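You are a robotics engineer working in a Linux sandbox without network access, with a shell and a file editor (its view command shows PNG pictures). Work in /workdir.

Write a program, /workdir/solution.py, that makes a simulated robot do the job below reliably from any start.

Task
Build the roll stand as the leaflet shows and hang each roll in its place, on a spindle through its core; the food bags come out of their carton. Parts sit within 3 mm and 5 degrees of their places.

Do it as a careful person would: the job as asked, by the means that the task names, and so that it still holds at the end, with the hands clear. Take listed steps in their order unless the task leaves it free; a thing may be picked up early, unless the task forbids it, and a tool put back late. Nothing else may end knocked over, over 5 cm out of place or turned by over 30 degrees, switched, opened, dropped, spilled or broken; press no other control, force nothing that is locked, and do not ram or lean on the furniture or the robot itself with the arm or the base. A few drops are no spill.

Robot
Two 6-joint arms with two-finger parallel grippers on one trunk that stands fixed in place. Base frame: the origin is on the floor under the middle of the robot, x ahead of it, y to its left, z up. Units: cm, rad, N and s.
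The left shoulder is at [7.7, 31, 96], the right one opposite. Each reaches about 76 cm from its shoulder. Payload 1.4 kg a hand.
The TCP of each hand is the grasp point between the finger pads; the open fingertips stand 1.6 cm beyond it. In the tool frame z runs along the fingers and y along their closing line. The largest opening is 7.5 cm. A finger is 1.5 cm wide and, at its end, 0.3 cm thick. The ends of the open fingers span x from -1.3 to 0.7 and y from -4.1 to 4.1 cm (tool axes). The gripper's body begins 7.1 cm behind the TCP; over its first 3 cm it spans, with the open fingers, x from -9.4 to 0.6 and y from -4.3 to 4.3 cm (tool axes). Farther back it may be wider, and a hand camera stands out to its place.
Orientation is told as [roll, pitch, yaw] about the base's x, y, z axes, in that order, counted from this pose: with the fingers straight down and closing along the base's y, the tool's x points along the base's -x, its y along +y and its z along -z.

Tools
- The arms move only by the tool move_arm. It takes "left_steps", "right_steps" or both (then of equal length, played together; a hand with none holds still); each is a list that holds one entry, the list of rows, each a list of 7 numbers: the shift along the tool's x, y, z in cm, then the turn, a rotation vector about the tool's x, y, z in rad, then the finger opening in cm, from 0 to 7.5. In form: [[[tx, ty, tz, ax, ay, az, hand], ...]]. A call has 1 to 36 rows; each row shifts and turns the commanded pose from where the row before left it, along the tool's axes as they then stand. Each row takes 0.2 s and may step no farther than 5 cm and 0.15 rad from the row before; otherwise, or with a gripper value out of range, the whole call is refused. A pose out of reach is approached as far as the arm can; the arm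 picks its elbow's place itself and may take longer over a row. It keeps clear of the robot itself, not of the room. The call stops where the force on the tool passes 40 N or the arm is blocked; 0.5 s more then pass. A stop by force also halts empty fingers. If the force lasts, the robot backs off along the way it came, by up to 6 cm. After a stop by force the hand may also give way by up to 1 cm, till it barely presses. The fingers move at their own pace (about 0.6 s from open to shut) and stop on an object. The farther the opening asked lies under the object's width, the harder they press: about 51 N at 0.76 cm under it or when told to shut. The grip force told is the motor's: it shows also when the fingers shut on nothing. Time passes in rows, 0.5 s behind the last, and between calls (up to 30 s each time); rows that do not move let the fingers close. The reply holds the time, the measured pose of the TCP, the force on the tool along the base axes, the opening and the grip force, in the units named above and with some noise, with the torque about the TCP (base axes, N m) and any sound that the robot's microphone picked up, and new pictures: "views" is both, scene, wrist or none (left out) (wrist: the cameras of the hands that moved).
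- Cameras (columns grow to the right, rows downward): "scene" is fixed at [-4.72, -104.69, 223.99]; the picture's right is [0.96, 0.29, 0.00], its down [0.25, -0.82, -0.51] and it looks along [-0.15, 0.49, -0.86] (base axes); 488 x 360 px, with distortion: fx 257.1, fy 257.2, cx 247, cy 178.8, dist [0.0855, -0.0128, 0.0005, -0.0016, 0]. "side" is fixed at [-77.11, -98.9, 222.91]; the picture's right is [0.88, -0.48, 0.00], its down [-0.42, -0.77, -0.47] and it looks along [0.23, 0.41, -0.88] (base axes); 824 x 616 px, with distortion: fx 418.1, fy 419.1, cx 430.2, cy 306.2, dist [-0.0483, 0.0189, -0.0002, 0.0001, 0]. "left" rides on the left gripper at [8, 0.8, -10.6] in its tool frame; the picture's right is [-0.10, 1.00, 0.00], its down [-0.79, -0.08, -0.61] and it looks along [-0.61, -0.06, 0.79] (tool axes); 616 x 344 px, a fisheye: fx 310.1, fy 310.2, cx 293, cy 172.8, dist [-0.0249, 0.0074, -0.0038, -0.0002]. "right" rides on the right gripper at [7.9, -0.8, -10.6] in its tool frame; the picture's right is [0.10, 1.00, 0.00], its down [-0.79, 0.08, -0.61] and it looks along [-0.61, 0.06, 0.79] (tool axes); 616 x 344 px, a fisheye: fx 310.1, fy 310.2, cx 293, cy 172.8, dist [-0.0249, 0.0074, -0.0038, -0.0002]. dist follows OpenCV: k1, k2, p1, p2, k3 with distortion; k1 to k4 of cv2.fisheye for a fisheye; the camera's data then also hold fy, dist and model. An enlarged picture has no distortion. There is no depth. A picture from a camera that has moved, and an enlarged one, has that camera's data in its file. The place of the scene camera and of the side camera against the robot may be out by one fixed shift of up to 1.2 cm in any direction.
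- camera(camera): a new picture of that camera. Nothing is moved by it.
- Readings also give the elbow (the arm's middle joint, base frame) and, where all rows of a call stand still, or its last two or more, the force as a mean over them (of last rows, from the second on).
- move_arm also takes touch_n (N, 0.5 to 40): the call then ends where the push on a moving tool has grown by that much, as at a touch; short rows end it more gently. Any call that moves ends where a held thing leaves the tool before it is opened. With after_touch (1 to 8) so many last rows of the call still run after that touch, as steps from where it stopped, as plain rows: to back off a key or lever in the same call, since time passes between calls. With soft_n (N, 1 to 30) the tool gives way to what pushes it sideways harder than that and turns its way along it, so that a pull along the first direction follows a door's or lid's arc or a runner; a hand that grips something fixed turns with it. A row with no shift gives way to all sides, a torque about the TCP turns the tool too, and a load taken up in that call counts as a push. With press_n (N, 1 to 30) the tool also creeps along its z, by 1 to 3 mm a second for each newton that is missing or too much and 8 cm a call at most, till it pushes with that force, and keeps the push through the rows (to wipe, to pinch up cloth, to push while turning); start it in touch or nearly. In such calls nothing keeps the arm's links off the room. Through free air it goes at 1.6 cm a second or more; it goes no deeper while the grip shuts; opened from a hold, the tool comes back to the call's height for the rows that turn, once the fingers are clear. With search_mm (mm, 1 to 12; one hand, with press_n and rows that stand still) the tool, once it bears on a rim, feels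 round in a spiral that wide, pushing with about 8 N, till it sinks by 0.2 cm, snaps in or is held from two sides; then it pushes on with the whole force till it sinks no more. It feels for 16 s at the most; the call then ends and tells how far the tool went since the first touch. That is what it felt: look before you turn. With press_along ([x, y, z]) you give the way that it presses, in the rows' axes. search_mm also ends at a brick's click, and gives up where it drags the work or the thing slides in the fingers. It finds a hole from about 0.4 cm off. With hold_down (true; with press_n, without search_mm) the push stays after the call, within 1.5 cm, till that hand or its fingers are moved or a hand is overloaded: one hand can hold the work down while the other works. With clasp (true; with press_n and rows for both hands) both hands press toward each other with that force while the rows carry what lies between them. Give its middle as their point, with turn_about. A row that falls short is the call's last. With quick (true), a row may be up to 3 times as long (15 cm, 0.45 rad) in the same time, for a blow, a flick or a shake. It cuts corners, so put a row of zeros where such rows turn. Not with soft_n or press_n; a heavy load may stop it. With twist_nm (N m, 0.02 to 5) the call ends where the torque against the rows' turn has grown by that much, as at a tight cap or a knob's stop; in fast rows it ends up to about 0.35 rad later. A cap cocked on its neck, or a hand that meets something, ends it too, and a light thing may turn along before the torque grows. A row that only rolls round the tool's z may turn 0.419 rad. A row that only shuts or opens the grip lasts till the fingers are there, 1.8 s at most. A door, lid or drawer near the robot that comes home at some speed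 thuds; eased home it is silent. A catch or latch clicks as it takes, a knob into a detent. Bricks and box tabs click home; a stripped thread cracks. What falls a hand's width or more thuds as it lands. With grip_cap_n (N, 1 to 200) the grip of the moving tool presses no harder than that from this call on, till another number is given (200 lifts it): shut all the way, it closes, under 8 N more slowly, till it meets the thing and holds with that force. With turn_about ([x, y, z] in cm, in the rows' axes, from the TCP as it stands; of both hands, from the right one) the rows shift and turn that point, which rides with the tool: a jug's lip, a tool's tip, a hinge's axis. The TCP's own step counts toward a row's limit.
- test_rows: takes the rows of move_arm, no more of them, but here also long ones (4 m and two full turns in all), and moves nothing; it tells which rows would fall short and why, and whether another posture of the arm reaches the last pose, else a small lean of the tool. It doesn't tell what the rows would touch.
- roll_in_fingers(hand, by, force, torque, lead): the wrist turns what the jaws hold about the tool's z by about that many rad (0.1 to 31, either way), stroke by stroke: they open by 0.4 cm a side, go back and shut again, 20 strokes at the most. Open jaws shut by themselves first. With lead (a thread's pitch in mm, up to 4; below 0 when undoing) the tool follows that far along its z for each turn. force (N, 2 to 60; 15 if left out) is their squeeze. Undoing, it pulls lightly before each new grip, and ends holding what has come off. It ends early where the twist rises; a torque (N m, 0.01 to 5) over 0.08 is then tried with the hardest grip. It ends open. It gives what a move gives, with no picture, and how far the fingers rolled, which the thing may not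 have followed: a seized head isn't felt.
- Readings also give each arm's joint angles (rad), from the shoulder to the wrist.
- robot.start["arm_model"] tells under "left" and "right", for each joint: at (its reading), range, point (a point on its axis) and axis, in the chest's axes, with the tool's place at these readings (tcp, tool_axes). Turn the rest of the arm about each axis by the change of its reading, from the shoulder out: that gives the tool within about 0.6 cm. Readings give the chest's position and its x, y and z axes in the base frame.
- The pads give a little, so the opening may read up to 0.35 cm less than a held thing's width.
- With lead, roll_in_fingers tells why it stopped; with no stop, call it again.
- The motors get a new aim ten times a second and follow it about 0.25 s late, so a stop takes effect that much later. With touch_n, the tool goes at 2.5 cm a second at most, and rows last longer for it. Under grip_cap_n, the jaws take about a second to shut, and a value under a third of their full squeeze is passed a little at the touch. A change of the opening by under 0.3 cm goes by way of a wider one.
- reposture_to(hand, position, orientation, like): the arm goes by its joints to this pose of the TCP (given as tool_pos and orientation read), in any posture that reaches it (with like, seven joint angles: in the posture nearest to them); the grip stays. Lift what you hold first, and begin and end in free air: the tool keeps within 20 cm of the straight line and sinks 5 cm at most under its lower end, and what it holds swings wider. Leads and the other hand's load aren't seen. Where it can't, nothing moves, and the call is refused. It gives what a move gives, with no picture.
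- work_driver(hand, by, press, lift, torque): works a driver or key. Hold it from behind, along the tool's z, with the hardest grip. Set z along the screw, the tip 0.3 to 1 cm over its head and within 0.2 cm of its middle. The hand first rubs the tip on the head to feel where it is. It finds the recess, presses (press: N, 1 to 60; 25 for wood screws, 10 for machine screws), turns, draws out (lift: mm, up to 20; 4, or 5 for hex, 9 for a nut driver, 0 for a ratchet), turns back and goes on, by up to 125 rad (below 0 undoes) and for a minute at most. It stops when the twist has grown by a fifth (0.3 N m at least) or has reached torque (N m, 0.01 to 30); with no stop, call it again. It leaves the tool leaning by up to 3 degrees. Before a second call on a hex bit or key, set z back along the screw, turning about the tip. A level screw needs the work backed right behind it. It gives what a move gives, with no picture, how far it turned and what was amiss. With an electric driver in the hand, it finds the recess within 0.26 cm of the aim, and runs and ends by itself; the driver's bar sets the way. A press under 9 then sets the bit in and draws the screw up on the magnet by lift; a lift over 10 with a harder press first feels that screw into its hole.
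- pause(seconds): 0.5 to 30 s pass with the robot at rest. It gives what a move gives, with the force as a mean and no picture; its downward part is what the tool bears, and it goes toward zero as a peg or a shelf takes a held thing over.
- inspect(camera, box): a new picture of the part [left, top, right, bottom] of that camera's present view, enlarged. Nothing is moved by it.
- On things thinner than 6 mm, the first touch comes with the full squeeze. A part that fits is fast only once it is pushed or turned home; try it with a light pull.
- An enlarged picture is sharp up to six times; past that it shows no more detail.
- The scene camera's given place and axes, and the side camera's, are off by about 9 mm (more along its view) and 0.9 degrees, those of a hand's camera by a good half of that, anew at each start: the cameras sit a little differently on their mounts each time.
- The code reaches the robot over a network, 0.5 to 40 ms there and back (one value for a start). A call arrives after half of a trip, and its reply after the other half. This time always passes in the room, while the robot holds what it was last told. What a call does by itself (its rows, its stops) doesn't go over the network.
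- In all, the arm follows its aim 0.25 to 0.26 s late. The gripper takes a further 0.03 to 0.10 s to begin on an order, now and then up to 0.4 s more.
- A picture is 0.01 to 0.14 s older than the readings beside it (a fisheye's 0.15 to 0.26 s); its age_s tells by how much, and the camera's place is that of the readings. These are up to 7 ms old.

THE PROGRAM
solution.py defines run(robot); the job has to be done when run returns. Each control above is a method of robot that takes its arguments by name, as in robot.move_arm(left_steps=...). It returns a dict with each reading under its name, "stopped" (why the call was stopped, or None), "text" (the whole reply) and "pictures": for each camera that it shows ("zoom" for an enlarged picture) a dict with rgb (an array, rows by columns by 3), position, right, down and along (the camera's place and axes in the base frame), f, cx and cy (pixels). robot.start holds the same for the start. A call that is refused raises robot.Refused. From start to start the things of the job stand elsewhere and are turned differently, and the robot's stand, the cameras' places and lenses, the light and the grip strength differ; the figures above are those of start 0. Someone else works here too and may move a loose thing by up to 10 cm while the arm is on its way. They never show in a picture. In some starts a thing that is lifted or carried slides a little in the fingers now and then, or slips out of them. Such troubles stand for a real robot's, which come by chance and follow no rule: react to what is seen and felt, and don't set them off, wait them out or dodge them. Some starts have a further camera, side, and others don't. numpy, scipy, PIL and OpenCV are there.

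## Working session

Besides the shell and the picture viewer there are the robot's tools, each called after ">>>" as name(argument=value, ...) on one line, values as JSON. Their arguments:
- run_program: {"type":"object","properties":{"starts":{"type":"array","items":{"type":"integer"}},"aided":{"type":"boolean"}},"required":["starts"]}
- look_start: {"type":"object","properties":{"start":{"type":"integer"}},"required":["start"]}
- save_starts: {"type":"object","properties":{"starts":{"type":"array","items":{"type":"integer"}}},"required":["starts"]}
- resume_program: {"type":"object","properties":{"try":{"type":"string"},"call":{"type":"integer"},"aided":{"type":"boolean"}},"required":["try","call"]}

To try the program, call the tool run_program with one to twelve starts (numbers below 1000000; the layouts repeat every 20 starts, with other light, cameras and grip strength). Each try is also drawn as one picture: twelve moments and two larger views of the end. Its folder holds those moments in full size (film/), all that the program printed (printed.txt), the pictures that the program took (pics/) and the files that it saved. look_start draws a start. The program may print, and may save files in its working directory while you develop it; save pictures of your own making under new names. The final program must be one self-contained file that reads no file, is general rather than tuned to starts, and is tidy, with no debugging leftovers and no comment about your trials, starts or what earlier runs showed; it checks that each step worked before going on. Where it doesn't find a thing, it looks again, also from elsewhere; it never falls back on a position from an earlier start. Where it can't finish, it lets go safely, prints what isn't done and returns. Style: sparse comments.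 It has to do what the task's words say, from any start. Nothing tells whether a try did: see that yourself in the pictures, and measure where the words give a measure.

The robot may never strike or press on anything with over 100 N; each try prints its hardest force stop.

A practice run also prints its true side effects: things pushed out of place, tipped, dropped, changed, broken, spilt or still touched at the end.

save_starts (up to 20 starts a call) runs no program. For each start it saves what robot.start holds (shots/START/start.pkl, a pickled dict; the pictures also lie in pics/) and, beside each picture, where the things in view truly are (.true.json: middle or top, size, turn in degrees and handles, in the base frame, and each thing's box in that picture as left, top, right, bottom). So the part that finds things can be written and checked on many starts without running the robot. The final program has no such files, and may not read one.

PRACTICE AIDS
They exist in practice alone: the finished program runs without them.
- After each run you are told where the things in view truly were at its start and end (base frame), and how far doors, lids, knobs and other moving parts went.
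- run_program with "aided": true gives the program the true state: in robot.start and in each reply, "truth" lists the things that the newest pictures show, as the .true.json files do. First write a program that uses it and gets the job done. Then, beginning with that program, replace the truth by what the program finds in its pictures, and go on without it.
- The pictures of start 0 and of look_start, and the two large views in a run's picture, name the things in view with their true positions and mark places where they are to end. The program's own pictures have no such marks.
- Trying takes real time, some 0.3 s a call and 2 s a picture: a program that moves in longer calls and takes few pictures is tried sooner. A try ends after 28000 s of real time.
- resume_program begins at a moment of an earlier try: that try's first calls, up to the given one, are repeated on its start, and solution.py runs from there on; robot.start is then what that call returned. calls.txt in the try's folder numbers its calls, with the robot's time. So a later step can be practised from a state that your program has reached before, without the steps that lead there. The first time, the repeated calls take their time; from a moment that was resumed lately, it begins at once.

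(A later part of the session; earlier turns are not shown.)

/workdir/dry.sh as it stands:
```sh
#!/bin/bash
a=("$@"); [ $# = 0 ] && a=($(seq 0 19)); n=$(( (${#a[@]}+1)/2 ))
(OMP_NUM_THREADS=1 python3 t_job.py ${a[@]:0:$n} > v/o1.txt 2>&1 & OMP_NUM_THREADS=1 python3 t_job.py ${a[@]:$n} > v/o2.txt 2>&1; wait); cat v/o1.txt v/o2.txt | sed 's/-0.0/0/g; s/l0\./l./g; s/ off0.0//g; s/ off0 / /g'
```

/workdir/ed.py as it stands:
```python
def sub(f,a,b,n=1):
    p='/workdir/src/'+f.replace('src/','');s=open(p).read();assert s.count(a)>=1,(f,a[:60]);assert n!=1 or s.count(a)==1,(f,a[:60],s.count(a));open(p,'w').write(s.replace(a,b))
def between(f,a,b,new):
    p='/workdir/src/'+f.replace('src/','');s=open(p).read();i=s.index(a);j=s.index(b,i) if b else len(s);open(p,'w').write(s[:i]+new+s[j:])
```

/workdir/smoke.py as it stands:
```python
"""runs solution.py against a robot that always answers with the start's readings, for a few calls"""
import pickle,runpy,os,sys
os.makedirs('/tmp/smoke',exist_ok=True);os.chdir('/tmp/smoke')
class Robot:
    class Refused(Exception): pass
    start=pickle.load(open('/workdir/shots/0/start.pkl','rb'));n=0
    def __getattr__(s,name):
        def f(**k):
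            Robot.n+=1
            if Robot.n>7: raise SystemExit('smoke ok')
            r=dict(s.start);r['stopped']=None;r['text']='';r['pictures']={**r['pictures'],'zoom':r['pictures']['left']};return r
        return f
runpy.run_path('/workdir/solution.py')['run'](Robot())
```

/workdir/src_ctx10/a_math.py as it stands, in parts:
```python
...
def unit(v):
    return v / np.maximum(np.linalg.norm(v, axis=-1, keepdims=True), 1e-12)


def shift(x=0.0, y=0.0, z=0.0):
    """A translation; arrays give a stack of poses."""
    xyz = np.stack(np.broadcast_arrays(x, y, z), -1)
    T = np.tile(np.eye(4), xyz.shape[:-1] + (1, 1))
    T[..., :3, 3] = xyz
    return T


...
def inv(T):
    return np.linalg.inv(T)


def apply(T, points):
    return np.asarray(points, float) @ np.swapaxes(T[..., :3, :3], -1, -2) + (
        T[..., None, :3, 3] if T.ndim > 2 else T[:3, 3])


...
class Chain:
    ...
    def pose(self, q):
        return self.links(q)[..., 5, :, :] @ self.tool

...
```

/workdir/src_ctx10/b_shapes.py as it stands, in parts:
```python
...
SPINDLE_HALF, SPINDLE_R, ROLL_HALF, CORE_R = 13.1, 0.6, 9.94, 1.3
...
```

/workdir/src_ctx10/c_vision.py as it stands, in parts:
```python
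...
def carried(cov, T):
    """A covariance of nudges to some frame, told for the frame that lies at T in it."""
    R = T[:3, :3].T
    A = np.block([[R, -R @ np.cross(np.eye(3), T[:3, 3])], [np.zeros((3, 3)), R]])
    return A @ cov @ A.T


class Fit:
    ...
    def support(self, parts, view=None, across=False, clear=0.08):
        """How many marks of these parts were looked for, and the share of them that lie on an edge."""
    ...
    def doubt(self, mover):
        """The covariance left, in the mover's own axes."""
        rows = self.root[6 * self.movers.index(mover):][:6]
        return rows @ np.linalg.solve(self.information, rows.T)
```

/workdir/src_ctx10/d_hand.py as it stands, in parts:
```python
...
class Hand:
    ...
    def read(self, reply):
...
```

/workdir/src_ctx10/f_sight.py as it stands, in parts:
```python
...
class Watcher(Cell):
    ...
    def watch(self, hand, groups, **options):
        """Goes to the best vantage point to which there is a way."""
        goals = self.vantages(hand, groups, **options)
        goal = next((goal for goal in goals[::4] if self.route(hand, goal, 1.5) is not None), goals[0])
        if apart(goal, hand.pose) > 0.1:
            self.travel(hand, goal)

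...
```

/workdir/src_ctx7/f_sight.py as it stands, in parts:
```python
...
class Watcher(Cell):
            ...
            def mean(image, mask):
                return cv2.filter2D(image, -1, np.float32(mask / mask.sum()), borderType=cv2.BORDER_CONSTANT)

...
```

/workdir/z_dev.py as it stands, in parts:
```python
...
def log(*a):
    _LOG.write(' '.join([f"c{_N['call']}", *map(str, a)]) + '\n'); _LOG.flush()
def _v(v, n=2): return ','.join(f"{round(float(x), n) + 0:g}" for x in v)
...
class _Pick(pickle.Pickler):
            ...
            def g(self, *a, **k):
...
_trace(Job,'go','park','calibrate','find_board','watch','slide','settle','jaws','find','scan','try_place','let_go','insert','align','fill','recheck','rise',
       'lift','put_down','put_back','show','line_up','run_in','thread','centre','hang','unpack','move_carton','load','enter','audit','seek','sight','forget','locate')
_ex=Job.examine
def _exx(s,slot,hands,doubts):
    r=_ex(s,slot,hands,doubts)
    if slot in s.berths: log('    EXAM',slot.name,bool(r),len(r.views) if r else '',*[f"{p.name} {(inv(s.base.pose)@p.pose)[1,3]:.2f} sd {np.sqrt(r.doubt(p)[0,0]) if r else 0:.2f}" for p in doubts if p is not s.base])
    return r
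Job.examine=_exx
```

```bash
cd /workdir && sed -i "s#f.replace('src/','')#f.replace('src/','').replace('.py','')+'.py'#g" ed.py && cat ed.py && python3 e.py && python3 - <<'EOF'
s=open('/workdir/z_dev.py').read()
a=s.index('def _exx');b=s.index('Job.examine=_exx')
s=s[:a]+'''def _exx(s,hands,doubts):
    r=_ex(s,hands,doubts)
    if any(isinstance(p.shape,Rod) for p in doubts):
        if s.base in doubts: log('    EXAM',bool(r),len(r.views) if r else '',*[f"{p.name} {(inv(s.base.pose)@p.pose)[1,3]:.2f} sd {np.sqrt(r.doubt(p)[0,0]) if r else 0:.2f}" for p in doubts if p is not s.base])
        else:
            a,b=doubts;log('    AIM',bool(r),len(r.views) if r else '','tip',_v(apply(inv(a.pose)@b.pose,[SPINDLE_HALF,0,0]),2),*([r.support([b]),'sd',_v(np.sqrt(np.diag(carried(r.doubt(b),shift(SPINDLE_HALF))))[:3],2)] if r else []))
    return r
'''+s[b:]
s=s.replace("'lift','put_down'","'review','aim','lift','put_down'")
open('/workdir/z_dev.py','w').write(s)
EOF
./build.sh z_dev.py z_run.py && python3 smoke.py && ./dry.sh 6 13 2>&1 | cut -c1-260
```

```text
def sub(f,a,b,n=1):
    p='/workdir/src/'+f.replace('src/','').replace('.py','')+'.py';s=open(p).read();assert s.count(a)>=1,(f,a[:60]);assert n!=1 or s.count(a)==1,(f,a[:60],s.count(a));open(p,'w').write(s.replace(a,b))
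def between(f,a,b,new):
    p='/workdir/src/'+f.replace('src/','').replace('.py','')+'.py';s=open(p).read();i=s.index(a);j=s.index(b,i) if b else len(s);open(p,'w').write(s[:i]+new+s[j:])
2774 solution.pysmoke ok
```

```bash
cd /workdir && ./dry.sh 6 13 2>&1 | cut -c1-300; cat t_job.py | head -60 | cut -c1-200
```

```text
6 L:pa(1 l.4) L:pa(1 l.3) L:ra(9 l.2) R:ra(-1 l-0.1H) L:ra(0 l.2) R:si(-1 l.4) L:sp(-12 l.5) @-1,-14,18/103 
   !! AttributeError("'F' object has no attribute 'doubt'") step:70 load:313 hang:182 | rows 895 calls 112 looks 23 12s
13 L:pa(-5 l.7) L:pa(1 l.3) L:ra(4 l.2) R:ra(-1 l-0.1H) L:ra(0 l.2) R:si(-1 l.4) L:sp(-12 l.6) @-9,-20,15/86 
   !! AttributeError("'F' object has no attribute 'doubt'") step:70 load:313 hang:182 | rows 863 calls 110 looks 23 15s
"""dry run: ideal robot, no vision"""
from t_reach import *
import traceback
class Dry(Job):
    quiet=True
    def send(s,hand,poses,**k):
        hand.command=poses[-1];s.rows+=len(poses);s.calls+=1
        hand.reading=poses[-1];hand.q=hand.chain.solve(hand.reading)[0]
        hand.width=max(hand.opening,s.gw.get(hand,0)) if hand.opening>0 or hand.held else s.want
        if hand.held: hand.width=hand.girth
        for f,side in zip(hand.fingers,(-1,1)): f.place=shift(y=side*hand.width/2)
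        hand.place=hand.pose_at(hand.q);hand.arm=hand.arm_at(hand.q);hand.drag*=0
    def follow(s,hand,path,pace,free=True,**k):
        r=hand.rows(path,pace);r[-1]=hand.chain.pose(path[-1]);s.send(hand,r)
    def take(s,hand,part,grasp):
        s.want=float(girth(part,grasp));s.o.append(f"{hand.name[0].upper()}:{part.name[:2]}{gs2(grasp)}");super().take(hand,part,grasp)
    def recheck(s,*a):
        s.looks+=1
        class F:
            def support(s,*a,**k): return 99,1.
        return F()
    def shoot(s,*a): return None
    def close_ups(s,*a): return None
    def look(s,*a,**k): s.looks+=1
    def enter(s,hand,seat,place,doubts):
        s.slide(hand,s.carrying(hand,s.base.pose@place));return True
    def run_in(s,*a):
        r=super().run_in(*a);s.o.append(f'off{r:.1f}');return r
    def meeting(s,*a):
        r=super().meeting(*a)
        if r: s.site=inv(s.board.pose)@r[0]
        return r
    def line_up(s,*a):
        r=super().line_up(*a);s.o.append('@%.0f,%.0f,%.0f/%.0f'%(*s.site[:3,3],np.degrees(heading(s.site))));return r
    def put_down(s,h,p): s.o.append(f"put{p[0,:2,3].round()},{np.degrees(heading(p[0])):.0f}");super().put_down(h,p)
if __name__=='__main__':
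  for n in map(int,sys.argv[1:]) if sys.argv[1:] else range(20):
    c=cell(n,Dry);c.o=[];c.gw={};c.rows=c.calls=c.looks=0;c.carton=c.named('carton')[0];
    for x in c.things[8:]: x.doubt=SEEN
    t=time.time()
    try:
        for _ in range(14):
            if not c.step(): break
    except Exception as e: c.o.append('\n   !! '+repr(e)+' '+' '.join(f.name+':'+str(f.lineno) for f in traceback.extract_tb(e.__traceback__)[1:]))
    print(n,' '.join(c.o),f'| rows {c.rows} calls {c.calls} looks {c.looks} {time.time()-t:.0f}s',flush=True)
```

```bash
cd /workdir && python3 - <<'EOF'
s=open('t_job.py').read()
s=s.replace("            def support(s,*a,**k): return 99,1.\n","            def support(s,*a,**k): return 99,1.\n            def doubt(s,*a): return np.zeros((6,6))\n")
s=s.replace("    def put_down(s,h,p)","""    def watch(s,h,g,**k):
        super().watch(h,g,**k)
        if 'across' in k:
            d=h.camera.pose[:3,3]-g[-1].mean(0);s.o.append('V%.0f/%.1f/%.1f'%(np.linalg.norm(d),unit(d)@k['across'],unit(d)[2]))
    def put_down(s,h,p)""")
open('t_job.py','w').write(s)
EOF
./dry.sh 6 13 2 10 15 19 2>&1 | cut -c1-400
```

```text
6 L:pa(1 l.4) L:pa(1 l.3) L:ra(9 l.2) R:ra(-1 l-0.1H) L:ra(0 l.2) R:si(-1 l.4) L:sp(-12 l.5) @-1,-14,18/103 V22/0.1/0.8 R:br(-3 l.4) L:sp(-12 l.5) @-12,-30,15/85 V19/-0.1/0.7 R:bl(-3 l.4) L:sp(-12 l.5) @-9,-23,15/83 V20/-0.1/0.6 R:wh(-3 l.2) L:sp(-12 l.5) @1,-25,17/111 V21/0.1/0.7 | rows 1836 calls 227 looks 57 25s
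13 L:pa(-5 l.7) L:pa(1 l.3) L:ra(4 l.2) R:ra(0 l0H) L:ra(0 l.2) R:si(-1 l.4) L:sp(-12 l.6) @-6,-20,17/83 V21/0.0/0.8 R:br(-3 l.4) L:sp(-12 l.6) @-5,-11,17/106 V21/0.1/0.8 R:bl(-3 l.4) L:sp(-12 l.6) @-5,-21,17/81 V20/0.1/0.7 R:wh(-3 l.2) L:sp(-12 l.8) @-1,-15,20/97 V22/-0.1/0.6 | rows 1769 calls 224 looks 57 26s
2 L:pa(1 l.3) R:pa(1 l.4) L:pa(1 l.3) L:ra(4 l.2) R:ra(1 l0H) L:ra(0 l.2) R:si(-1 l.4) L:sp(-12 l.4) @-11,-10,18/71 V21/-0.1/0.8 R:br(-3 l.4) L:sp(-12 l.4) @-3,-8,18/72 V22/0.1/0.7 R:bl(-3 l.4) L:sp(-6 l.5) @-9,-8,15/93 off6.0 @-6,-11,16/88 L:sp(-12 l.7) V20/-0.2/0.7 R:wh(-8 l.4) R:wh(-5 l.3) L:sp(-6 l.6) @-10,-8,16/73 off5.8 @-12,-11,18/90 L:sp(-12 l.7) V19/0/0.6 | rows 2127 calls 284 looks 66 40
10 L:pa(1 l.3) R:pa(1 l.3) L:pa(1 l.3) R:ra(-3 l.8) L:ra(0 l.2) R:si(-1 l.4) L:sp(-6 l.6) @-9,-7,16/80 off5.9 @-11,-4,16/96 L:sp(-12 l.7) V24/0.0/0.7 R:br(-3 l.4) L:sp(-6 l.6) @-10,1,17/83 off5.9 @-2,-2,18/97 L:sp(-12 l.7) V20/-0.1/0.7 R:bl(-3 l.4) L:sp(-6 l.6) @-10,4,18/83 off5.9 @-10,-3,17/93 L:sp(-12 l.7) V20/0.1/0.7 R:wh(-3 l.2) L:sp(-6 l.5) @-5,-5,17/67 off6.0 @-12,-3,15/82 L:sp(-12 l.7) V23/
15 L:pa(1 l.3) L:pa(-6 l.9) L:ra(-6 l.8) R:ra(-6 l.5) L:ra(0 l.2) R:si(-1 l.4) L:sp(-12 l.6) @-3,-2,20/99 V28/-0.5/0.6 R:br(-3 l.4) L:sp(-12 l.6) @-1,-12,19/91 V28/0.0/0.6 R:bl(-3 l.4) L:sp(-12 l.6) @-0,-10,19/98 V26/-0.2/0.6 R:wh(-8 l.4) R:wh(-5 l.3) L:sp(-6 l.6) @-1,2,19/103 off5.8 @-12,6,20/88 L:sp(-12 l.7) V27/-0.2/0.6 | rows 1980 calls 253 looks 61 25s
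19 L:pa(1 l.6) L:pa(1 l.3) L:ra(0 l.6) L:ra(0 l.2) R:sp(-2 l.3) L:sp(-12 l.6) R:si(-3 l.1) @3,-16,21/87 V19/-0.2/0.7 R:sp(0 l.6) L:sp(-12 l.6) R:br(-3 l.2) @7,-10,20/97 V21/0.0/0.7 R:sp(0 l.6) L:sp(-12 l.6) R:bl(-3 l.2) @-0,-13,18/87 V20/0.1/0.7 R:sp(-2 l.3) L:sp(-12 l.7) R:wh(-0 l0) @6,-12,20/112 V19/0.4/0.8 | rows 2112 calls 267 looks 60 44s
```

```bash
cd /workdir && for f in $(grep -l "PRINT Setback.*slipped" runs/*/log.txt); do d=$(dirname $f); d=${d#runs/}; for c in $(grep "PRINT Setback.*slipped" $f | sed 's/^c\([0-9]*\).*/\1/'); do echo "== $d $c"; python3 lg.py $d 1 $((c-3)) $c | grep -v "^==\|fit[0-9]" | cut -c1-130 | tail -4; done; done; ls runs | wc -l; ls runs | awk -F_ '$1>=21' | wc -l
```

```text
== 023_start5 212
212 forget spindle
212 !! go the spindle slipped out of the left hand
212 PRINT Setback: the spindle slipped out of the left hand.
212 RECOVER 1 t=500
== 023_start5 290
290 forget blue
290 !! slide the blue slipped out of the right hand
290 PRINT Setback: the blue slipped out of the right hand.
290 RECOVER 1 t=676
== 023_start8 253
253 forget blue
253 !! slide the blue slipped out of the right hand
253 PRINT Setback: the blue slipped out of the right hand.
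253 RECOVER 1 t=603
== 023_start8 279
279 forget spindle
279 !! go the spindle slipped out of the left hand
279 PRINT Setback: the spindle slipped out of the left hand.
279 RECOVER 2 t=648
== 025_start35 444
444 forget blue
444 !! slide the blue slipped out of the right hand
444 PRINT Setback: the blue slipped out of the right hand.
444 RECOVER 3 t=1069
== 025_start53 45
45 forget panel
45 !! go the panel slipped out of the left hand
45 PRINT Setback: the panel slipped out of the left hand.
45 RECOVER 1 t=142
75
38
```

```bash
cd /workdir && for a in "023_start5 200 212" "023_start5 284 290" "023_start8 247 253" "023_start8 272 279" "025_start35 438 444" "025_start53 38 46"; do set -- $a; python3 lg.py $1 2 $2 $3 | grep -v "fit[0-9]\|^[0-9]* \*\|forget\|RECOVER\|!!" | cut -c1-150 | tail -9; done; ls runs/025_start53 | head -30; grep -v "^ " runs/025_start53/calls.txt | sed -n 40,47p | cut -c1-200
```

```text
209 settle left (33.3,27.8,76.9|180,29,176) 0.20 5
209 jaws left 0 -> w 1.07
210 lift left
210 slide left (33.2,27.8,79.9|180,29,176) ->  off (-0.03,-0.03,-0.07|0,0,-0.1) F 0,0,-2 w 1.07
211 thread brown spindle
211 line_up brown (-12.3,0,0.4|180,29,180) 26.10
211 go left (20,27,92.8|-154,26,128)
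212 reply stopped in row 22 (left hand): the held thing left the tool; the commanded pose is now the measured one ['heard: thud', 'stopped in row 22 (
212 PRINT Setback: the spindle slipped out of the left hand.
285 jaws right 5.60 -> w 5.56
286 settle right (39.2,-23.4,80.9|-180,22,176) 0.25
287 slide right (39.1,-23.4,77.3|-180,22,176) ->  off (-0.08,-0.06,0|0,-0.1,0.1) F 0,0,1 w 5.56
288 settle right (39.1,-23.4,77.2|-180,22,176) 0.20 5
288 jaws right 0 -> w 3.58
289 lift right
289 slide right (39,-23.4,80.2|-180,22,176)
290 reply stopped in row 4 (right hand): the held thing left the tool; the commanded pose is now the measured one ['stopped in row 4 (right hand): the
290 PRINT Setback: the blue slipped out of the right hand.
248 jaws right 5.60 -> w 5.6
249 settle right (43.1,-28.9,80.8|-180,23,179) 0.25
250 slide right (43.1,-28.9,77.3|-180,23,179) ->  off (0,0.03,-0.02|-0.1,-0.1,0.1) F 0,0,2 w 5.6
251 settle right (43.1,-28.9,77.1|-180,23,179) 0.20 5
251 jaws right 0 -> w 3.61
252 lift right
252 slide right (43,-28.8,80.1|180,23,179)
253 reply stopped in row 4 (right hand): the held thing left the tool; the commanded pose is now the measured one ['stopped in row 4 (right hand): the
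253 PRINT Setback: the blue slipped out of the right hand.
276 settle left (35.3,25.4,76.9|180,34,178) 0.20 5
276 jaws left 0 -> w 1.07
277 lift left
277 slide left (35.2,25.4,80|180,34,178) ->  off (-0.13,-0.05,-0.15|0,0.2,-0.1) F 0,1,-1 w 1.07
278 thread blue spindle
278 line_up blue (-12.4,0,0.5|180,34,180) 26.10
278 go left (37.3,22.8,94.1|164,33,85)
279 reply stopped in row 9 (left hand): the held thing left the tool; the commanded pose is now the measured one ['stopped in row 9 (left hand): the h
279 PRINT Setback: the spindle slipped out of the left hand.
438 =SEEN blue (0.1,-18.8,1.8) tilt 0 h 3.6 err (-0.2,0,0.1|-0.7) -> True -> True
438 jaws right 5.10 -> w 5.1
439 settle right (48.9,-25.9,84.1|-180,23,-178) 0.25
440 slide right (48.9,-25.9,77.1|-180,23,-178) ->  off (-0.09,-0.08,0.02|0.1,0.1,-0.2) F 5,1,-1 w 5.1
441 settle right (48.9,-25.9,76.9|-180,23,-178) 0.20 5
442 jaws right 0 -> w 3.58
443 lift right
443 slide right (48.8,-25.9,79.9|-180,23,-178)
444 PRINT Setback: the blue slipped out of the right hand.
41 settle left (49.5,40.5,81.1|180,40,-179) 0.20 5
42 jaws left 0 -> w 0.95
43 lift left
43 slide left (49.5,40.6,85.1|180,40,-180) ->  off (-0.9,-0.13,-1.1|-0.3,2.5,0.1) F 1,0,-3 w 0.95
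44 insert left right panel
44 go left (50,-9.3,86.7|-180,40,-179)
45 reply stopped in row 9 (left hand): the held thing left the tool; the commanded pose is now the measured one ['stopped in row 9 (left hand): the he
45 PRINT Setback: the panel slipped out of the left hand.
46 rise left 1.50
calls.txt
det031carton.pkl
det034carton.pkl
det034white.pkl
det051panel.pkl
det054panel.pkl
det057panel.pkl
det060panel.pkl
det063panel.pkl
det066panel.pkl
det069panel.pkl
det088panel.pkl
det091panel.pkl
det094panel.pkl
det097panel.pkl
det100panel.pkl
det124panel.pkl
det127panel.pkl
det130panel.pkl
det133panel.pkl
det136panel.pkl
det139panel.pkl
det159panel.pkl
det162panel.pkl
det165panel.pkl
det168panel.pkl
det171panel.pkl
det175panel.pkl
det178panel.pkl
det196panel.pkl
40 131.8 s move_arm
41 134.2 s move_arm
42 135.5 s move_arm
43 136.8 s move_arm
44 139.2 s move_arm
45 141.7 s move_arm
46 142.6 s move_arm
47 143.5 s move_arm
```

>>> run_program(starts=[101,102,103,104,105,108,109,111,112,114,116,119], aided=true)

```text
start 101: the program ran to its end; ended at 1145 s after 521 calls; force stops 0; side effects: none; picture: runs/027_start101/film.png
truly, at the start (base frame, cm): roll stand base middle [42.8, 6.2, 76.1], turned -87.0 degrees; slotted side panel middle [40.6, 48.6, 80.9], turned 3.0 degrees; notched tie rail middle [41.0, 41.0, 77.1], turned 3.0 degrees; slotted side panel middle [40.8, 44.8, 80.9], turned 3.0 degrees; notched tie rail middle [41.2, 37.2, 77.1], turned 3.0 degrees; roll spindle middle [41.4, 33.9, 76.5], turned 3.0 degrees; white food bag roll middle [39.4, -34.8, 77.0], turned 3.0 degrees; roll spindle middle [41.5, 30.6, 76.5], turned 3.0 degrees; blue cling film roll middle [44.1, -19.9, 76.5], turned 3.0 degrees; roll spindle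 middle [41.7, 27.3, 76.5], turned 3.0 degrees; brown baking paper roll middle [43.7, -12.6, 76.9], turned 3.0 degrees; roll spindle middle [41.9, 24.0, 76.5], turned 3.0 degrees; silver foil roll middle [39.7, -27.4, 76.5], turned 2.0 degrees; opened carton middle [45.1, -34.5, 78.3], turned -87.0 degrees; green parts board middle [53.3, 6.7, 75.1], turned -87.0 degrees; roll stand leaflet middle [72.2, -14.4, 88.0], turned -87.0 degrees
truly, at the end (base frame, cm): roll stand base middle [42.8, 6.2, 76.1], turned -87.0 degrees; slotted side panel middle [42.2, 17.3, 82.4], turned 3.0 degrees; notched tie rail middle [30.6, 5.5, 80.9], turned -87.0 degrees; slotted side panel middle [43.3, -5.0, 82.4], turned 3.0 degrees; notched tie rail middle [55.0, 6.8, 86.3], turned -87.0 degrees; roll spindle middle [39.9, 6.0, 83.0], turned -87.0 degrees; white food bag roll middle [34.4, 5.8, 81.0], turned 93.0 degrees; roll spindle middle [45.5, 6.4, 84.2], turned -87.0 degrees; blue cling film roll middle [40.0, 6.0, 82.3], turned 93.0 degrees; roll spindle middle [51.2, 6.7, 85.4], turned -87.0 degrees; brown baking paper roll middle [45.5, 6.3, 83.5], turned 93.0 degrees; roll spindle middle [34.5, 5.7, 81.7], turned -87.0 degrees; silver foil roll middle [51.3, 6.5, 84.8], turned 94.0 degrees; opened carton middle [45.0, -34.5, 78.3], turned -87.0 degrees
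521 The stand is built and the rolls hang.
521 1145.2 2134

start 102: the program ran to its end; ended at 1265 s after 549 calls; force stops 0; side effects: none; picture: runs/027_start102/film.png
truly, at the start (base frame, cm): roll stand base middle [46.5, -8.0, 76.1], turned -87.0 degrees; slotted side panel middle [44.1, 34.4, 80.9], turned 3.0 degrees; notched tie rail middle [44.5, 26.8, 77.1], turned 3.0 degrees; slotted side panel middle [44.3, 30.6, 80.9], turned 3.0 degrees; notched tie rail middle [44.7, 23.0, 77.1], turned 3.0 degrees; roll spindle middle [44.9, 19.7, 76.5], turned 3.0 degrees; white food bag roll middle [43.3, -49.0, 77.0], turned 3.0 degrees; roll spindle middle [44.6, 42.5, 74.1], turned 2.0 degrees; blue cling film roll middle [48.0, -34.1, 76.5], turned 3.0 degrees; roll spindle middle [45.3, 13.1, 76.5], turned 3.0 degrees; brown baking paper roll middle [47.6, -26.8, 76.9], turned 3.0 degrees; roll spindle middle [45.5, 9.8, 76.5], turned 3.0 degrees; silver foil roll middle [48.4, -41.4, 76.5], turned 3.0 degrees; opened carton middle [49.0, -48.7, 78.3], turned -87.0 degrees; green parts board middle [57.0, -7.5, 75.1], turned -87.0 degrees
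truly, at the end (base frame, cm): roll stand base middle [46.5, -8.0, 76.1], turned -87.0 degrees; slotted side panel middle [45.9, 3.1, 82.4], turned 3.0 degrees; notched tie rail middle [34.3, -8.8, 80.9], turned -87.0 degrees; slotted side panel middle [47.1, -19.2, 82.4], turned 3.0 degrees; notched tie rail middle [58.6, -7.4, 86.3], turned 93.0 degrees; roll spindle middle [49.4, -7.8, 84.2], turned -87.0 degrees; white food bag roll middle [38.2, -8.5, 81.1], turned 94.0 degrees; roll spindle middle [38.2, -8.5, 81.7], turned -87.0 degrees; blue cling film roll middle [43.6, -8.3, 82.3], turned 93.0 degrees; roll spindle middle [54.8, -7.5, 85.4], turned -87.0 degrees; brown baking paper roll middle [49.2, -7.9, 83.5], turned 93.0 degrees; roll spindle middle [43.6, -8.2, 83.0], turned -87.0 degrees; silver foil roll middle [54.8, -7.6, 84.7], turned 93.0 degrees; opened carton middle [49.0, -48.7, 78.3], turned -87.0 degrees
117 Setback: no hand can bring the rail to its place.
123 Setback: no hand can bring the rail to its place.
481 Setback: the blue roll does not sit in its place.
549 The stand is built and the rolls hang.
549 1265.0 2311

start 103: the program ran to its end; ended at 1074 s after 495 calls; force stops 0; side effects: none; picture: runs/027_start103/film.png
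truly, at the start (base frame, cm): roll stand base middle [51.7, 2.3, 76.1], turned -88.0 degrees; slotted side panel middle [49.9, 44.8, 80.9], turned 2.0 degrees; notched tie rail middle [50.2, 37.2, 77.1], turned 2.0 degrees; slotted side panel middle [50.1, 41.0, 80.9], turned 2.0 degrees; notched tie rail middle [50.4, 33.4, 77.1], turned 2.0 degrees; roll spindle middle [50.5, 30.1, 76.5], turned 2.0 degrees; white food bag roll middle [48.0, -38.6, 77.0], turned 2.0 degrees; roll spindle middle [50.7, 26.8, 76.5], turned 2.0 degrees; blue cling film roll middle [52.8, -23.7, 76.5], turned 2.0 degrees; roll spindle middle [50.8, 23.5, 76.5], turned 2.0 degrees; brown baking paper roll middle [52.5, -16.4, 76.9], turned 2.0 degrees; roll spindle middle [51.0, 20.2, 76.5], turned 2.0 degrees; silver foil roll middle [53.1, -31.0, 76.5], turned 2.0 degrees; opened carton middle [53.7, -38.3, 78.3], turned -88.0 degrees; green parts board middle [62.2, 2.8, 75.1], turned -88.0 degrees
truly, at the end (base frame, cm): roll stand base middle [51.7, 2.3, 76.1], turned -88.0 degrees; slotted side panel middle [51.2, 13.5, 82.4], turned 2.0 degrees; notched tie rail middle [39.5, 1.8, 80.9], turned -88.0 degrees; slotted side panel middle [52.1, -8.8, 82.4], turned 2.0 degrees; notched tie rail middle [63.8, 2.9, 86.3], turned -88.0 degrees; roll spindle middle [48.8, 2.3, 83.0], turned -88.0 degrees; white food bag roll middle [43.4, 2.0, 81.1], turned 93.0 degrees; roll spindle middle [54.3, 2.5, 84.2], turned -88.0 degrees; blue cling film roll middle [48.7, 2.2, 82.3], turned 92.0 degrees; roll spindle middle [59.9, 2.7, 85.4], turned -88.0 degrees; brown baking paper roll middle [54.4, 2.4, 83.5], turned 92.0 degrees; roll spindle middle [43.3, 2.1, 81.7], turned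 -87.0 degrees; silver foil roll middle [59.9, 2.7, 84.7], turned 92.0 degrees; opened carton middle [53.9, -38.3, 78.3], turned -88.0 degrees
495 The stand is built and the rolls hang.
495 1073.7 2068

start 104: the program ran to its end; ended at 1116 s after 487 calls; force stops 0; side effects: none; picture: runs/027_start104/film.png
truly, at the start (base frame, cm): roll stand base middle [43.3, -1.3, 76.1], turned -88.0 degrees; slotted side panel middle [41.5, 41.2, 80.9], turned 2.0 degrees; notched tie rail middle [41.8, 33.6, 77.1], turned 2.0 degrees; slotted side panel middle [41.7, 37.4, 80.9], turned 2.0 degrees; notched tie rail middle [42.0, 29.8, 77.1], turned 2.0 degrees; roll spindle middle [42.1, 26.4, 76.5], turned 2.0 degrees; white food bag roll middle [36.3, -50.4, 75.5], turned 171.0 degrees; roll spindle middle [42.3, 23.1, 76.5], turned 2.0 degrees; blue cling film roll middle [44.3, -27.4, 76.5], turned 2.0 degrees; roll spindle middle [42.4, 19.9, 76.5], turned 2.0 degrees; brown baking paper roll middle [44.0, -20.1, 76.9], turned 2.0 degrees; roll spindle middle [42.5, 16.6, 76.5], turned 2.0 degrees; silver foil roll middle [44.6, -34.7, 76.5], turned 2.0 degrees; green parts board middle [53.8, -0.9, 75.1], turned -88.0 degrees; opened carton middle [45.1, -42.0, 78.3], turned -88.0 degrees; roll stand leaflet middle [72.5, -22.1, 88.0], turned -88.0 degrees
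truly, at the end (base frame, cm): roll stand base middle [43.3, -1.4, 76.1], turned -87.0 degrees; slotted side panel middle [42.8, 9.7, 82.4], turned 3.0 degrees; notched tie rail middle [31.1, -2.0, 80.9], turned -88.0 degrees; slotted side panel middle [43.8, -12.6, 82.4], turned 3.0 degrees; notched tie rail middle [55.5, -0.9, 86.3], turned -88.0 degrees; roll spindle middle [40.4, -1.5, 83.0], turned -88.0 degrees; white food bag roll middle [35.0, -1.8, 81.0], turned -88.0 degrees; roll spindle middle [46.0, -1.4, 84.2], turned -88.0 degrees; blue cling film roll middle [40.3, -1.6, 82.3], turned 92.0 degrees; roll spindle middle [51.7, -1.1, 85.4], turned -88.0 degrees; brown baking paper roll middle [46.0, -1.3, 83.5], turned 92.0 degrees; roll spindle middle [35.0, -1.7, 81.7], turned -88.0 degrees; silver foil roll middle [51.7, -1.1, 84.7], turned 92.0 degrees; opened carton middle [45.2, -42.0, 78.3], turned -88.0 degrees
50 Setback: the panel does not show over its place.
487 The stand is built and the rolls hang.
487 1115.5 2118

start 105: the program ran to its end; ended at 1132 s after 488 calls; force stops 0; side effects: none; picture: runs/027_start105/film.png
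truly, at the start (base frame, cm): roll stand base middle [45.9, 4.5, 76.1], turned 88.0 degrees; slotted side panel middle [46.7, 44.4, 80.9], turned -1.0 degrees; notched tie rail middle [46.6, 36.8, 77.1], turned -1.0 degrees; slotted side panel middle [46.6, 40.6, 80.9], turned -1.0 degrees; notched tie rail middle [46.5, 33.0, 77.1], turned -1.0 degrees; roll spindle middle [46.5, 29.7, 76.5], turned -1.0 degrees; white food bag roll middle [40.2, -38.7, 77.0], turned -1.0 degrees; roll spindle middle [46.4, 26.4, 76.5], turned -1.0 degrees; blue cling film roll middle [45.9, -24.2, 76.5], turned -1.0 degrees; roll spindle middle [46.4, 23.1, 76.5], turned -1.0 degrees; brown baking paper roll middle [45.9, -16.9, 76.9], turned -1.0 degrees; roll spindle middle [46.4, 19.8, 76.5], turned -1.0 degrees; silver foil roll middle [45.8, -31.5, 76.5], turned -1.0 degrees; green parts board middle [56.7, 1.8, 75.1], turned -91.0 degrees; opened carton middle [45.9, -38.8, 78.3], turned -91.0 degrees
truly, at the end (base frame, cm): roll stand base middle [45.9, 4.5, 76.1], turned 88.0 degrees; slotted side panel middle [46.2, 15.7, 82.4], turned -2.0 degrees; notched tie rail middle [33.6, 4.9, 80.9], turned -92.0 degrees; slotted side panel middle [45.5, -6.7, 82.4], turned -2.0 degrees; notched tie rail middle [58.1, 4.0, 86.3], turned 88.0 degrees; roll spindle middle [48.6, 4.4, 84.2], turned -92.0 degrees; white food bag roll middle [37.5, 4.8, 81.0], turned 88.0 degrees; roll spindle middle [54.3, 4.2, 85.4], turned -92.0 degrees; blue cling film roll middle [43.0, 4.6, 82.2], turned 88.0 degrees; roll spindle middle [43.0, 4.6, 83.0], turned -92.0 degrees; brown baking paper roll middle [48.6, 4.4, 83.5], turned 88.0 degrees; roll spindle middle [37.5, 4.8, 81.7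], turned -92.0 degrees; silver foil roll middle [54.3, 4.2, 84.8], turned 89.0 degrees; opened carton middle [45.9, -38.7, 78.3], turned -91.0 degrees
488 The stand is built and the rolls hang.
488 1131.7 2089

start 108: the program ran to its end; ended at 1044 s after 454 calls; force stops 0; side effects: none; picture: runs/027_start108/film.png
truly, at the start (base frame, cm): roll stand base middle [47.7, -3.4, 76.1], turned -92.0 degrees; slotted side panel middle [48.9, 39.1, 80.9], turned -2.0 degrees; notched tie rail middle [48.7, 31.5, 77.1], turned -2.0 degrees; slotted side panel middle [48.8, 35.3, 80.9], turned -2.0 degrees; notched tie rail middle [48.6, 27.7, 77.1], turned -2.0 degrees; roll spindle middle [48.5, 24.4, 76.5], turned -2.0 degrees; white food bag roll middle [43.9, -54.8, 75.6], turned -10.0 degrees; roll spindle middle [48.4, 21.1, 76.5], turned -2.0 degrees; blue cling film roll middle [46.9, -29.5, 76.5], turned -2.0 degrees; roll spindle middle [48.3, 17.8, 76.5], turned -2.0 degrees; brown baking paper roll middle [47.2, -22.2, 76.9], turned -2.0 degrees; roll spindle middle [48.2, 14.5, 76.5], turned -2.0 degrees; silver foil roll middle [46.7, -36.8, 76.5], turned -2.0 degrees; opened carton middle [46.8, -44.1, 78.3], turned -92.0 degrees; green parts board middle [58.2, -3.7, 75.1], turned -92.0 degrees
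truly, at the end (base frame, cm): roll stand base middle [47.7, -3.4, 76.1], turned -92.0 degrees; slotted side panel middle [48.0, 7.8, 82.4], turned -2.0 degrees; notched tie rail middle [35.5, -3.0, 80.9], turned -92.0 degrees; slotted side panel middle [47.3, -14.6, 82.4], turned -2.0 degrees; notched tie rail middle [59.9, -3.8, 86.3], turned 88.0 degrees; roll spindle middle [44.8, -3.2, 83.0], turned -92.0 degrees; white food bag roll middle [39.4, -3.1, 81.0], turned 88.0 degrees; roll spindle middle [50.4, -3.5, 84.2], turned -92.0 degrees; blue cling film roll middle [44.8, -3.4, 82.3], turned 88.0 degrees; roll spindle middle [56.2, -3.7, 85.4], turned -92.0 degrees; brown baking paper roll middle [50.3, -3.6, 83.5], turned 88.0 degrees; roll spindle middle [39.4, -3.1, 81.7], turned -92.0 degrees; silver foil roll middle [56.1, -3.8, 84.7], turned 88.0 degrees; opened carton middle [46.8, -44.1, 78.3], turned -92.0 degrees
454 The stand is built and the rolls hang.
454 1044.3 1941

start 109: the program ran to its end; ended at 1154 s after 514 calls; force stops 0; side effects: none; picture: runs/027_start109/film.png
truly, at the start (base frame, cm): roll stand base middle [35.4, 11.1, 76.1], turned -90.0 degrees; slotted side panel middle [35.1, 53.6, 80.9], turned 0.0 degrees; notched tie rail middle [35.2, 46.0, 77.1], turned 0.0 degrees; slotted side panel middle [35.1, 49.8, 80.9], turned 0.0 degrees; notched tie rail middle [35.2, 42.2, 77.1], turned 0.0 degrees; roll spindle middle [35.2, 38.9, 76.5], turned 0.0 degrees; white food bag roll middle [30.3, -29.6, 77.0], turned 0.0 degrees; roll spindle middle [35.3, 35.6, 76.5], turned 0.0 degrees; blue cling film roll middle [43.0, -14.7, 76.5], turned 1.0 degrees; roll spindle middle [35.3,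 32.3, 76.5], turned 0.0 degrees; brown baking paper roll middle [35.6, -7.7, 76.9], turned 0.0 degrees; roll spindle middle [35.3, 29.0, 76.5], turned 0.0 degrees; silver foil roll middle [35.7, -22.3, 76.5], turned 0.0 degrees; green parts board middle [45.9, 11.2, 75.1], turned -90.0 degrees; opened carton middle [36.0, -29.6, 78.3], turned -90.0 degrees; roll stand leaflet middle [64.0, -10.7, 88.0], turned -90.0 degrees
truly, at the end (base frame, cm): roll stand base middle [35.4, 11.1, 76.1], turned -90.0 degrees; slotted side panel middle [35.3, 22.3, 82.4], turned 0.0 degrees; notched tie rail middle [23.3, 11.0, 80.9], turned -89.0 degrees; slotted side panel middle [35.6, -0.1, 82.4], turned 0.0 degrees; notched tie rail middle [47.7, 11.2, 86.3], turned -89.0 degrees; roll spindle middle [27.1, 11.1, 81.7], turned -89.0 degrees; white food bag roll middle [27.2, 11.0, 81.0], turned 91.0 degrees; roll spindle middle [32.7, 11.2, 83.0], turned -89.0 degrees; blue cling film roll middle [32.7, 11.0, 82.3], turned 91.0 degrees; roll spindle middle [38.3, 11.1, 84.2], turned -89.0 degrees; brown baking paper roll middle [38.3, 11.1, 83.5], turned 91.0 degrees; roll spindle middle [43.9, 11.2, 85.4], turned -89.0 degrees; silver foil roll middle [43.9, 11.0, 84.7], turned 91.0 degrees; opened carton middle [35.9, -29.6, 78.3], turned -90.0 degrees
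514 The stand is built and the rolls hang.
514 1153.5 2110

start 111: the program ran to its end; ended at 1219 s after 579 calls; force stops 0; side effects: none; picture: runs/027_start111/film.png
truly, at the start (base frame, cm): roll stand base middle [50.6, 11.4, 76.1], turned -92.0 degrees; slotted side panel middle [51.8, 53.9, 80.9], turned -2.0 degrees; notched tie rail middle [51.6, 46.3, 77.1], turned -2.0 degrees; slotted side panel middle [51.7, 50.1, 80.9], turned -2.0 degrees; notched tie rail middle [51.5, 42.5, 77.1], turned -2.0 degrees; roll spindle middle [51.4, 39.1, 76.5], turned -2.0 degrees; white food bag roll middle [44.2, -39.9, 75.5], turned -15.0 degrees; roll spindle middle [51.3, 35.8, 76.5], turned -2.0 degrees; blue cling film roll middle [49.8, -14.7, 76.5], turned -2.0 degrees; roll spindle middle [51.2, 32.6, 76.5], turned -2.0 degrees; brown baking paper roll middle [50.0, -7.4, 76.9], turned -2.0 degrees; roll spindle middle [51.1, 29.3, 76.5], turned -2.0 degrees; silver foil roll middle [49.6, -22.0, 76.5], turned -2.0 degrees; opened carton middle [49.6, -29.3, 78.3], turned -92.0 degrees; green parts board middle [61.1, 11.1, 75.1], turned -92.0 degrees
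truly, at the end (base frame, cm): roll stand base middle [50.6, 11.4, 76.1], turned -92.0 degrees; slotted side panel middle [50.8, 22.6, 82.4], turned -2.0 degrees; notched tie rail middle [62.7, 11.0, 86.3], turned 88.0 degrees; slotted side panel middle [50.2, 0.2, 82.4], turned -2.0 degrees; notched tie rail middle [38.3, 11.8, 80.9], turned -92.0 degrees; roll spindle middle [47.8, 11.6, 83.0], turned -92.0 degrees; white food bag roll middle [42.1, 11.6, 81.1], turned 89.0 degrees; roll spindle middle [53.3, 11.4, 84.2], turned -92.0 degrees; blue cling film roll middle [47.9, 11.5, 82.3], turned 88.0 degrees; roll spindle middle [58.9, 11.2, 85.4], turned -92.0 degrees; brown baking paper roll middle [53.3, 11.3, 83.5], turned 88.0 degrees; roll spindle middle [42.2, 11.7, 81.7], turned -92.0 degrees; silver foil roll middle [58.9, 11.1, 84.7], turned 88.0 degrees; opened carton middle [49.6, -29.3, 78.3], turned -92.0 degrees
409 Setback: the blue roll does not sit in its place.
496 Setback: the fingers did not close on the white.
579 The stand is built and the rolls hang.
579 1218.9 2235

start 112: the program ran to its end; ended at 1068 s after 496 calls; force stops 0; side effects: none; picture: runs/027_start112/film.png
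truly, at the start (base frame, cm): roll stand base middle [46.3, 11.6, 76.1], turned -92.0 degrees; slotted side panel middle [47.5, 54.1, 80.9], turned -2.0 degrees; notched tie rail middle [47.3, 46.5, 77.1], turned -2.0 degrees; slotted side panel middle [47.4, 50.3, 80.9], turned -2.0 degrees; notched tie rail middle [47.2, 42.7, 77.1], turned -2.0 degrees; roll spindle middle [47.1, 39.3, 76.5], turned -2.0 degrees; white food bag roll middle [39.7, -29.0, 77.0], turned -2.0 degrees; roll spindle middle [47.0, 36.0, 76.5], turned -2.0 degrees; blue cling film roll middle [45.6, -14.5, 76.5], turned -2.0 degrees; roll spindle middle [46.9, 32.7, 76.5], turned -2.0 degrees; brown baking paper roll middle [45.8, -7.2, 76.9], turned -2.0 degrees; roll spindle middle [46.8, 29.4, 76.5], turned -2.0 degrees; silver foil roll middle [52.7, -22.4, 76.5], turned 178.0 degrees; opened carton middle [45.4, -29.1, 78.3], turned -92.0 degrees; green parts board middle [56.8, 11.3, 75.1], turned -92.0 degrees
truly, at the end (base frame, cm): roll stand base middle [46.3, 11.6, 76.1], turned -92.0 degrees; slotted side panel middle [46.6, 22.7, 82.4], turned -2.0 degrees; notched tie rail middle [58.5, 11.3, 86.3], turned -92.0 degrees; slotted side panel middle [45.9, 0.4, 82.4], turned -2.0 degrees; notched tie rail middle [34.1, 11.8, 80.9], turned -92.0 degrees; roll spindle middle [43.5, 11.6, 83.0], turned -92.0 degrees; white food bag roll middle [37.9, 11.8, 81.0], turned 88.0 degrees; roll spindle middle [49.1, 11.6, 84.2], turned -92.0 degrees; blue cling film roll middle [43.5, 11.6, 82.3], turned 89.0 degrees; roll spindle middle [54.6, 11.4, 85.4], turned -92.0 degrees; brown baking paper roll middle [49.1, 11.5, 83.5], turned 88.0 degrees; roll spindle middle [37.9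, 11.8, 81.7], turned -92.0 degrees; silver foil roll middle [54.4, 11.4, 84.7], turned -92.0 degrees; opened carton middle [45.4, -29.1, 78.3], turned -91.0 degrees
496 The stand is built and the rolls hang.
496 1067.8 1922

start 114: the program ran to its end; ended at 1716 s after 770 calls; force stops 0; side effects: none; picture: runs/027_start114/film.png
truly, at the start (base frame, cm): roll stand base middle [43.6, -4.6, 76.1], turned 88.0 degrees; slotted side panel middle [47.1, 37.3, 80.9], turned -1.0 degrees; notched tie rail middle [47.0, 29.7, 77.1], turned -1.0 degrees; slotted side panel middle [47.0, 33.5, 80.9], turned -1.0 degrees; notched tie rail middle [46.9, 25.9, 77.1], turned -1.0 degrees; roll spindle middle [46.9, 22.5, 76.5], turned -1.0 degrees; white food bag roll middle [40.8, -45.9, 77.0], turned -1.0 degrees; roll spindle middle [46.9, 19.2, 76.5], turned -1.0 degrees; blue cling film roll middle [46.4, -31.3, 76.5], turned -1.0 degrees; roll spindle middle [46.9, 15.9, 76.5], turned -1.0 degrees; brown baking paper roll middle [46.5, -24.0, 76.9], turned -1.0 degrees; roll spindle middle [46.8, 12.6, 76.5], turned -1.0 degrees; silver foil roll middle [42.1, -38.6, 76.5], turned 180.0 degrees; green parts board middle [57.2, -5.3, 75.1], turned -91.0 degrees; opened carton middle [46.5, -45.9, 78.3], turned -91.0 degrees
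truly, at the end (base frame, cm): roll stand base middle [43.6, -4.6, 76.1], turned 88.0 degrees; slotted side panel middle [43.8, 6.6, 82.4], turned -2.0 degrees; notched tie rail middle [31.3, -4.3, 80.9], turned -91.0 degrees; slotted side panel middle [43.3, -15.8, 82.4], turned -2.0 degrees; notched tie rail middle [55.8, -4.9, 86.3], turned -91.0 degrees; roll spindle middle [51.9, -4.8, 85.4], turned -91.0 degrees; white food bag roll middle [40.8, -45.9, 77.0], turned -1.0 degrees; roll spindle middle [47.0, 19.2, 76.5], turned -1.0 degrees; blue cling film roll middle [46.4, -31.3, 76.5], turned -1.0 degrees; roll spindle middle [47.2, 15.9, 76.5], turned -1.0 degrees; brown baking paper roll middle [46.6, -23.9, 76.9], turned 0.0 degrees; roll spindle middle [46.8, 12.6, 76.5], turned -1.0 degrees; silver foil roll middle [51.9, -4.6, 84.7], turned -91.0 degrees; opened carton middle [46.5, -45.9, 78.3], turned -91.0 degrees
63 Setback: the fingers did not close on the panel.
81 Setback: the fingers did not close on the panel.
100 Setback: the fingers did not close on the panel.
208 Setback: the fingers did not close on the rail.
319 Setback: the fingers did not close on the spindle.
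337 Setback: the fingers did not close on the spindle.
373 Setback: the fingers did not close on the spindle.
400 Setback: the fingers did not close on the spindle.
464 Setback: the fingers did not close on the spindle.
576 Setback: the fingers did not close on the spindle.
595 Setback: the fingers did not close on the spindle.
631 Setback: the fingers did not close on the spindle.
657 Setback: the fingers did not close on the spindle.
691 Setback: the fingers did not close on the spindle.
708 Setback: the fingers did not close on the spindle.
743 Setback: the fingers did not close on the spindle.
760 Setback: the fingers did not close on the spindle.
770 Not done: brown roll, blue roll, white roll.
770 1716.4 2762

start 116: the program ran to its end; ended at 1116 s after 501 calls; force stops 0; side effects: none; picture: runs/027_start116/film.png
truly, at the start (base frame, cm): roll stand base middle [45.0, -2.5, 76.1], turned -90.0 degrees; slotted side panel middle [45.3, 40.0, 80.9], turned 0.0 degrees; notched tie rail middle [45.2, 32.4, 77.1], turned 0.0 degrees; slotted side panel middle [45.2, 36.2, 80.9], turned 0.0 degrees; notched tie rail middle [45.2, 28.6, 77.1], turned 0.0 degrees; roll spindle middle [45.2, 25.3, 76.5], turned 0.0 degrees; white food bag roll middle [39.2, -43.2, 77.0], turned 0.0 degrees; roll spindle middle [45.1, 22.0, 76.5], turned 0.0 degrees; blue cling film roll middle [41.8, -33.4, 76.5], turned -16.0 degrees; roll spindle middle [45.1, 18.7, 76.5], turned 0.0 degrees; brown baking paper roll middle [44.8, -21.3, 76.9], turned 0.0 degrees; roll spindle middle [45.1, 15.4, 76.5], turned 0.0 degrees; silver foil roll middle [40.4, -54.1, 75.3], turned 170.0 degrees; opened carton middle [44.9, -43.2, 78.3], turned -90.0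 degrees; green parts board middle [55.5, -2.6, 75.1], turned -90.0 degrees; roll stand leaflet middle [73.2, -24.7, 88.0], turned -90.0 degrees
truly, at the end (base frame, cm): roll stand base middle [45.0, -2.5, 76.1], turned -90.0 degrees; slotted side panel middle [45.1, 8.7, 82.4], turned 0.0 degrees; notched tie rail middle [57.3, -2.6, 86.3], turned -90.0 degrees; slotted side panel middle [45.0, -13.7, 82.4], turned 0.0 degrees; notched tie rail middle [32.9, -2.4, 80.9], turned -90.0 degrees; roll spindle middle [42.3, -2.5, 83.0], turned -90.0 degrees; white food bag roll middle [36.5, -2.5, 81.1], turned 91.0 degrees; roll spindle middle [47.9, -2.5, 84.2], turned -90.0 degrees; blue cling film roll middle [42.4, -2.6, 82.3], turned 90.0 degrees; roll spindle middle [53.4, -2.5, 85.4], turned -90.0 degrees; brown baking paper roll middle [48.0, -2.6, 83.5], turned 90.0 degrees; roll spindle middle [36.6, -2.4, 81.7], turned -90.0 degrees; silver foil roll middle [53.4, -2.7, 84.7], turned -90.0 degrees; opened carton middle [45.0, -43.1, 78.3], turned -90.0 degrees
501 The stand is built and the rolls hang.
501 1116.1 2118

start 119: the program ran to its end; ended at 1085 s after 480 calls; force stops 0; side effects: none; picture: runs/027_start119/film.png
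truly, at the start (base frame, cm): roll stand base middle [34.0, -4.8, 76.1], turned -90.0 degrees; slotted side panel middle [34.0, 37.7, 80.9], turned 0.0 degrees; notched tie rail middle [34.0, 30.1, 77.1], turned 0.0 degrees; slotted side panel middle [34.0, 33.9, 80.9], turned 0.0 degrees; notched tie rail middle [34.0, 26.3, 77.1], turned 0.0 degrees; roll spindle middle [34.0, 23.0, 76.5], turned 0.0 degrees; white food bag roll middle [19.4, -46.1, 76.7], turned 93.0 degrees; roll spindle middle [34.0, 19.7, 76.5], turned 0.0 degrees; blue cling film roll middle [34.0, -30.9, 76.5], turned 0.0 degrees; roll spindle middle [34.0, 16.4, 76.5], turned 0.0 degrees; brown baking paper roll middle [34.0, -23.6, 76.9], turned 0.0 degrees; roll spindle middle [34.0, 13.1, 76.5], turned 0.0 degrees; silver foil roll middle [33.4, -52.9, 75.3], turned -5.0 degrees; opened carton middle [34.2, -45.5, 78.3], turned -90.0 degrees; green parts board middle [44.5, -4.8, 75.1], turned -90.0 degrees; roll stand leaflet middle [62.4, -26.8, 88.0], turned -90.0 degrees
truly, at the end (base frame, cm): roll stand base middle [34.0, -4.8, 76.1], turned -90.0 degrees; slotted side panel middle [34.0, 6.4, 82.4], turned 0.0 degrees; notched tie rail middle [21.8, -4.8, 80.9], turned -90.0 degrees; slotted side panel middle [34.1, -16.0, 82.4], turned 0.0 degrees; notched tie rail middle [46.2, -4.8, 86.3], turned -90.0 degrees; roll spindle middle [31.2, -4.9, 83.0], turned 90.0 degrees; white food bag roll middle [25.7, -4.9, 81.0], turned -90.0 degrees; roll spindle middle [36.8, -4.8, 84.2], turned 90.0 degrees; blue cling film roll middle [31.1, -4.9, 82.3], turned 90.0 degrees; roll spindle middle [25.6, -4.8, 81.7], turned 90.0 degrees; brown baking paper roll middle [36.7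, -4.8, 83.5], turned 90.0 degrees; roll spindle middle [42.4, -4.8, 85.4], turned 90.0 degrees; silver foil roll middle [42.4, -4.9, 84.7], turned 90.0 degrees; opened carton middle [34.2, -45.5, 78.3], turned -90.0 degrees
480 The stand is built and the rolls hang.
480 1084.9 2000
```

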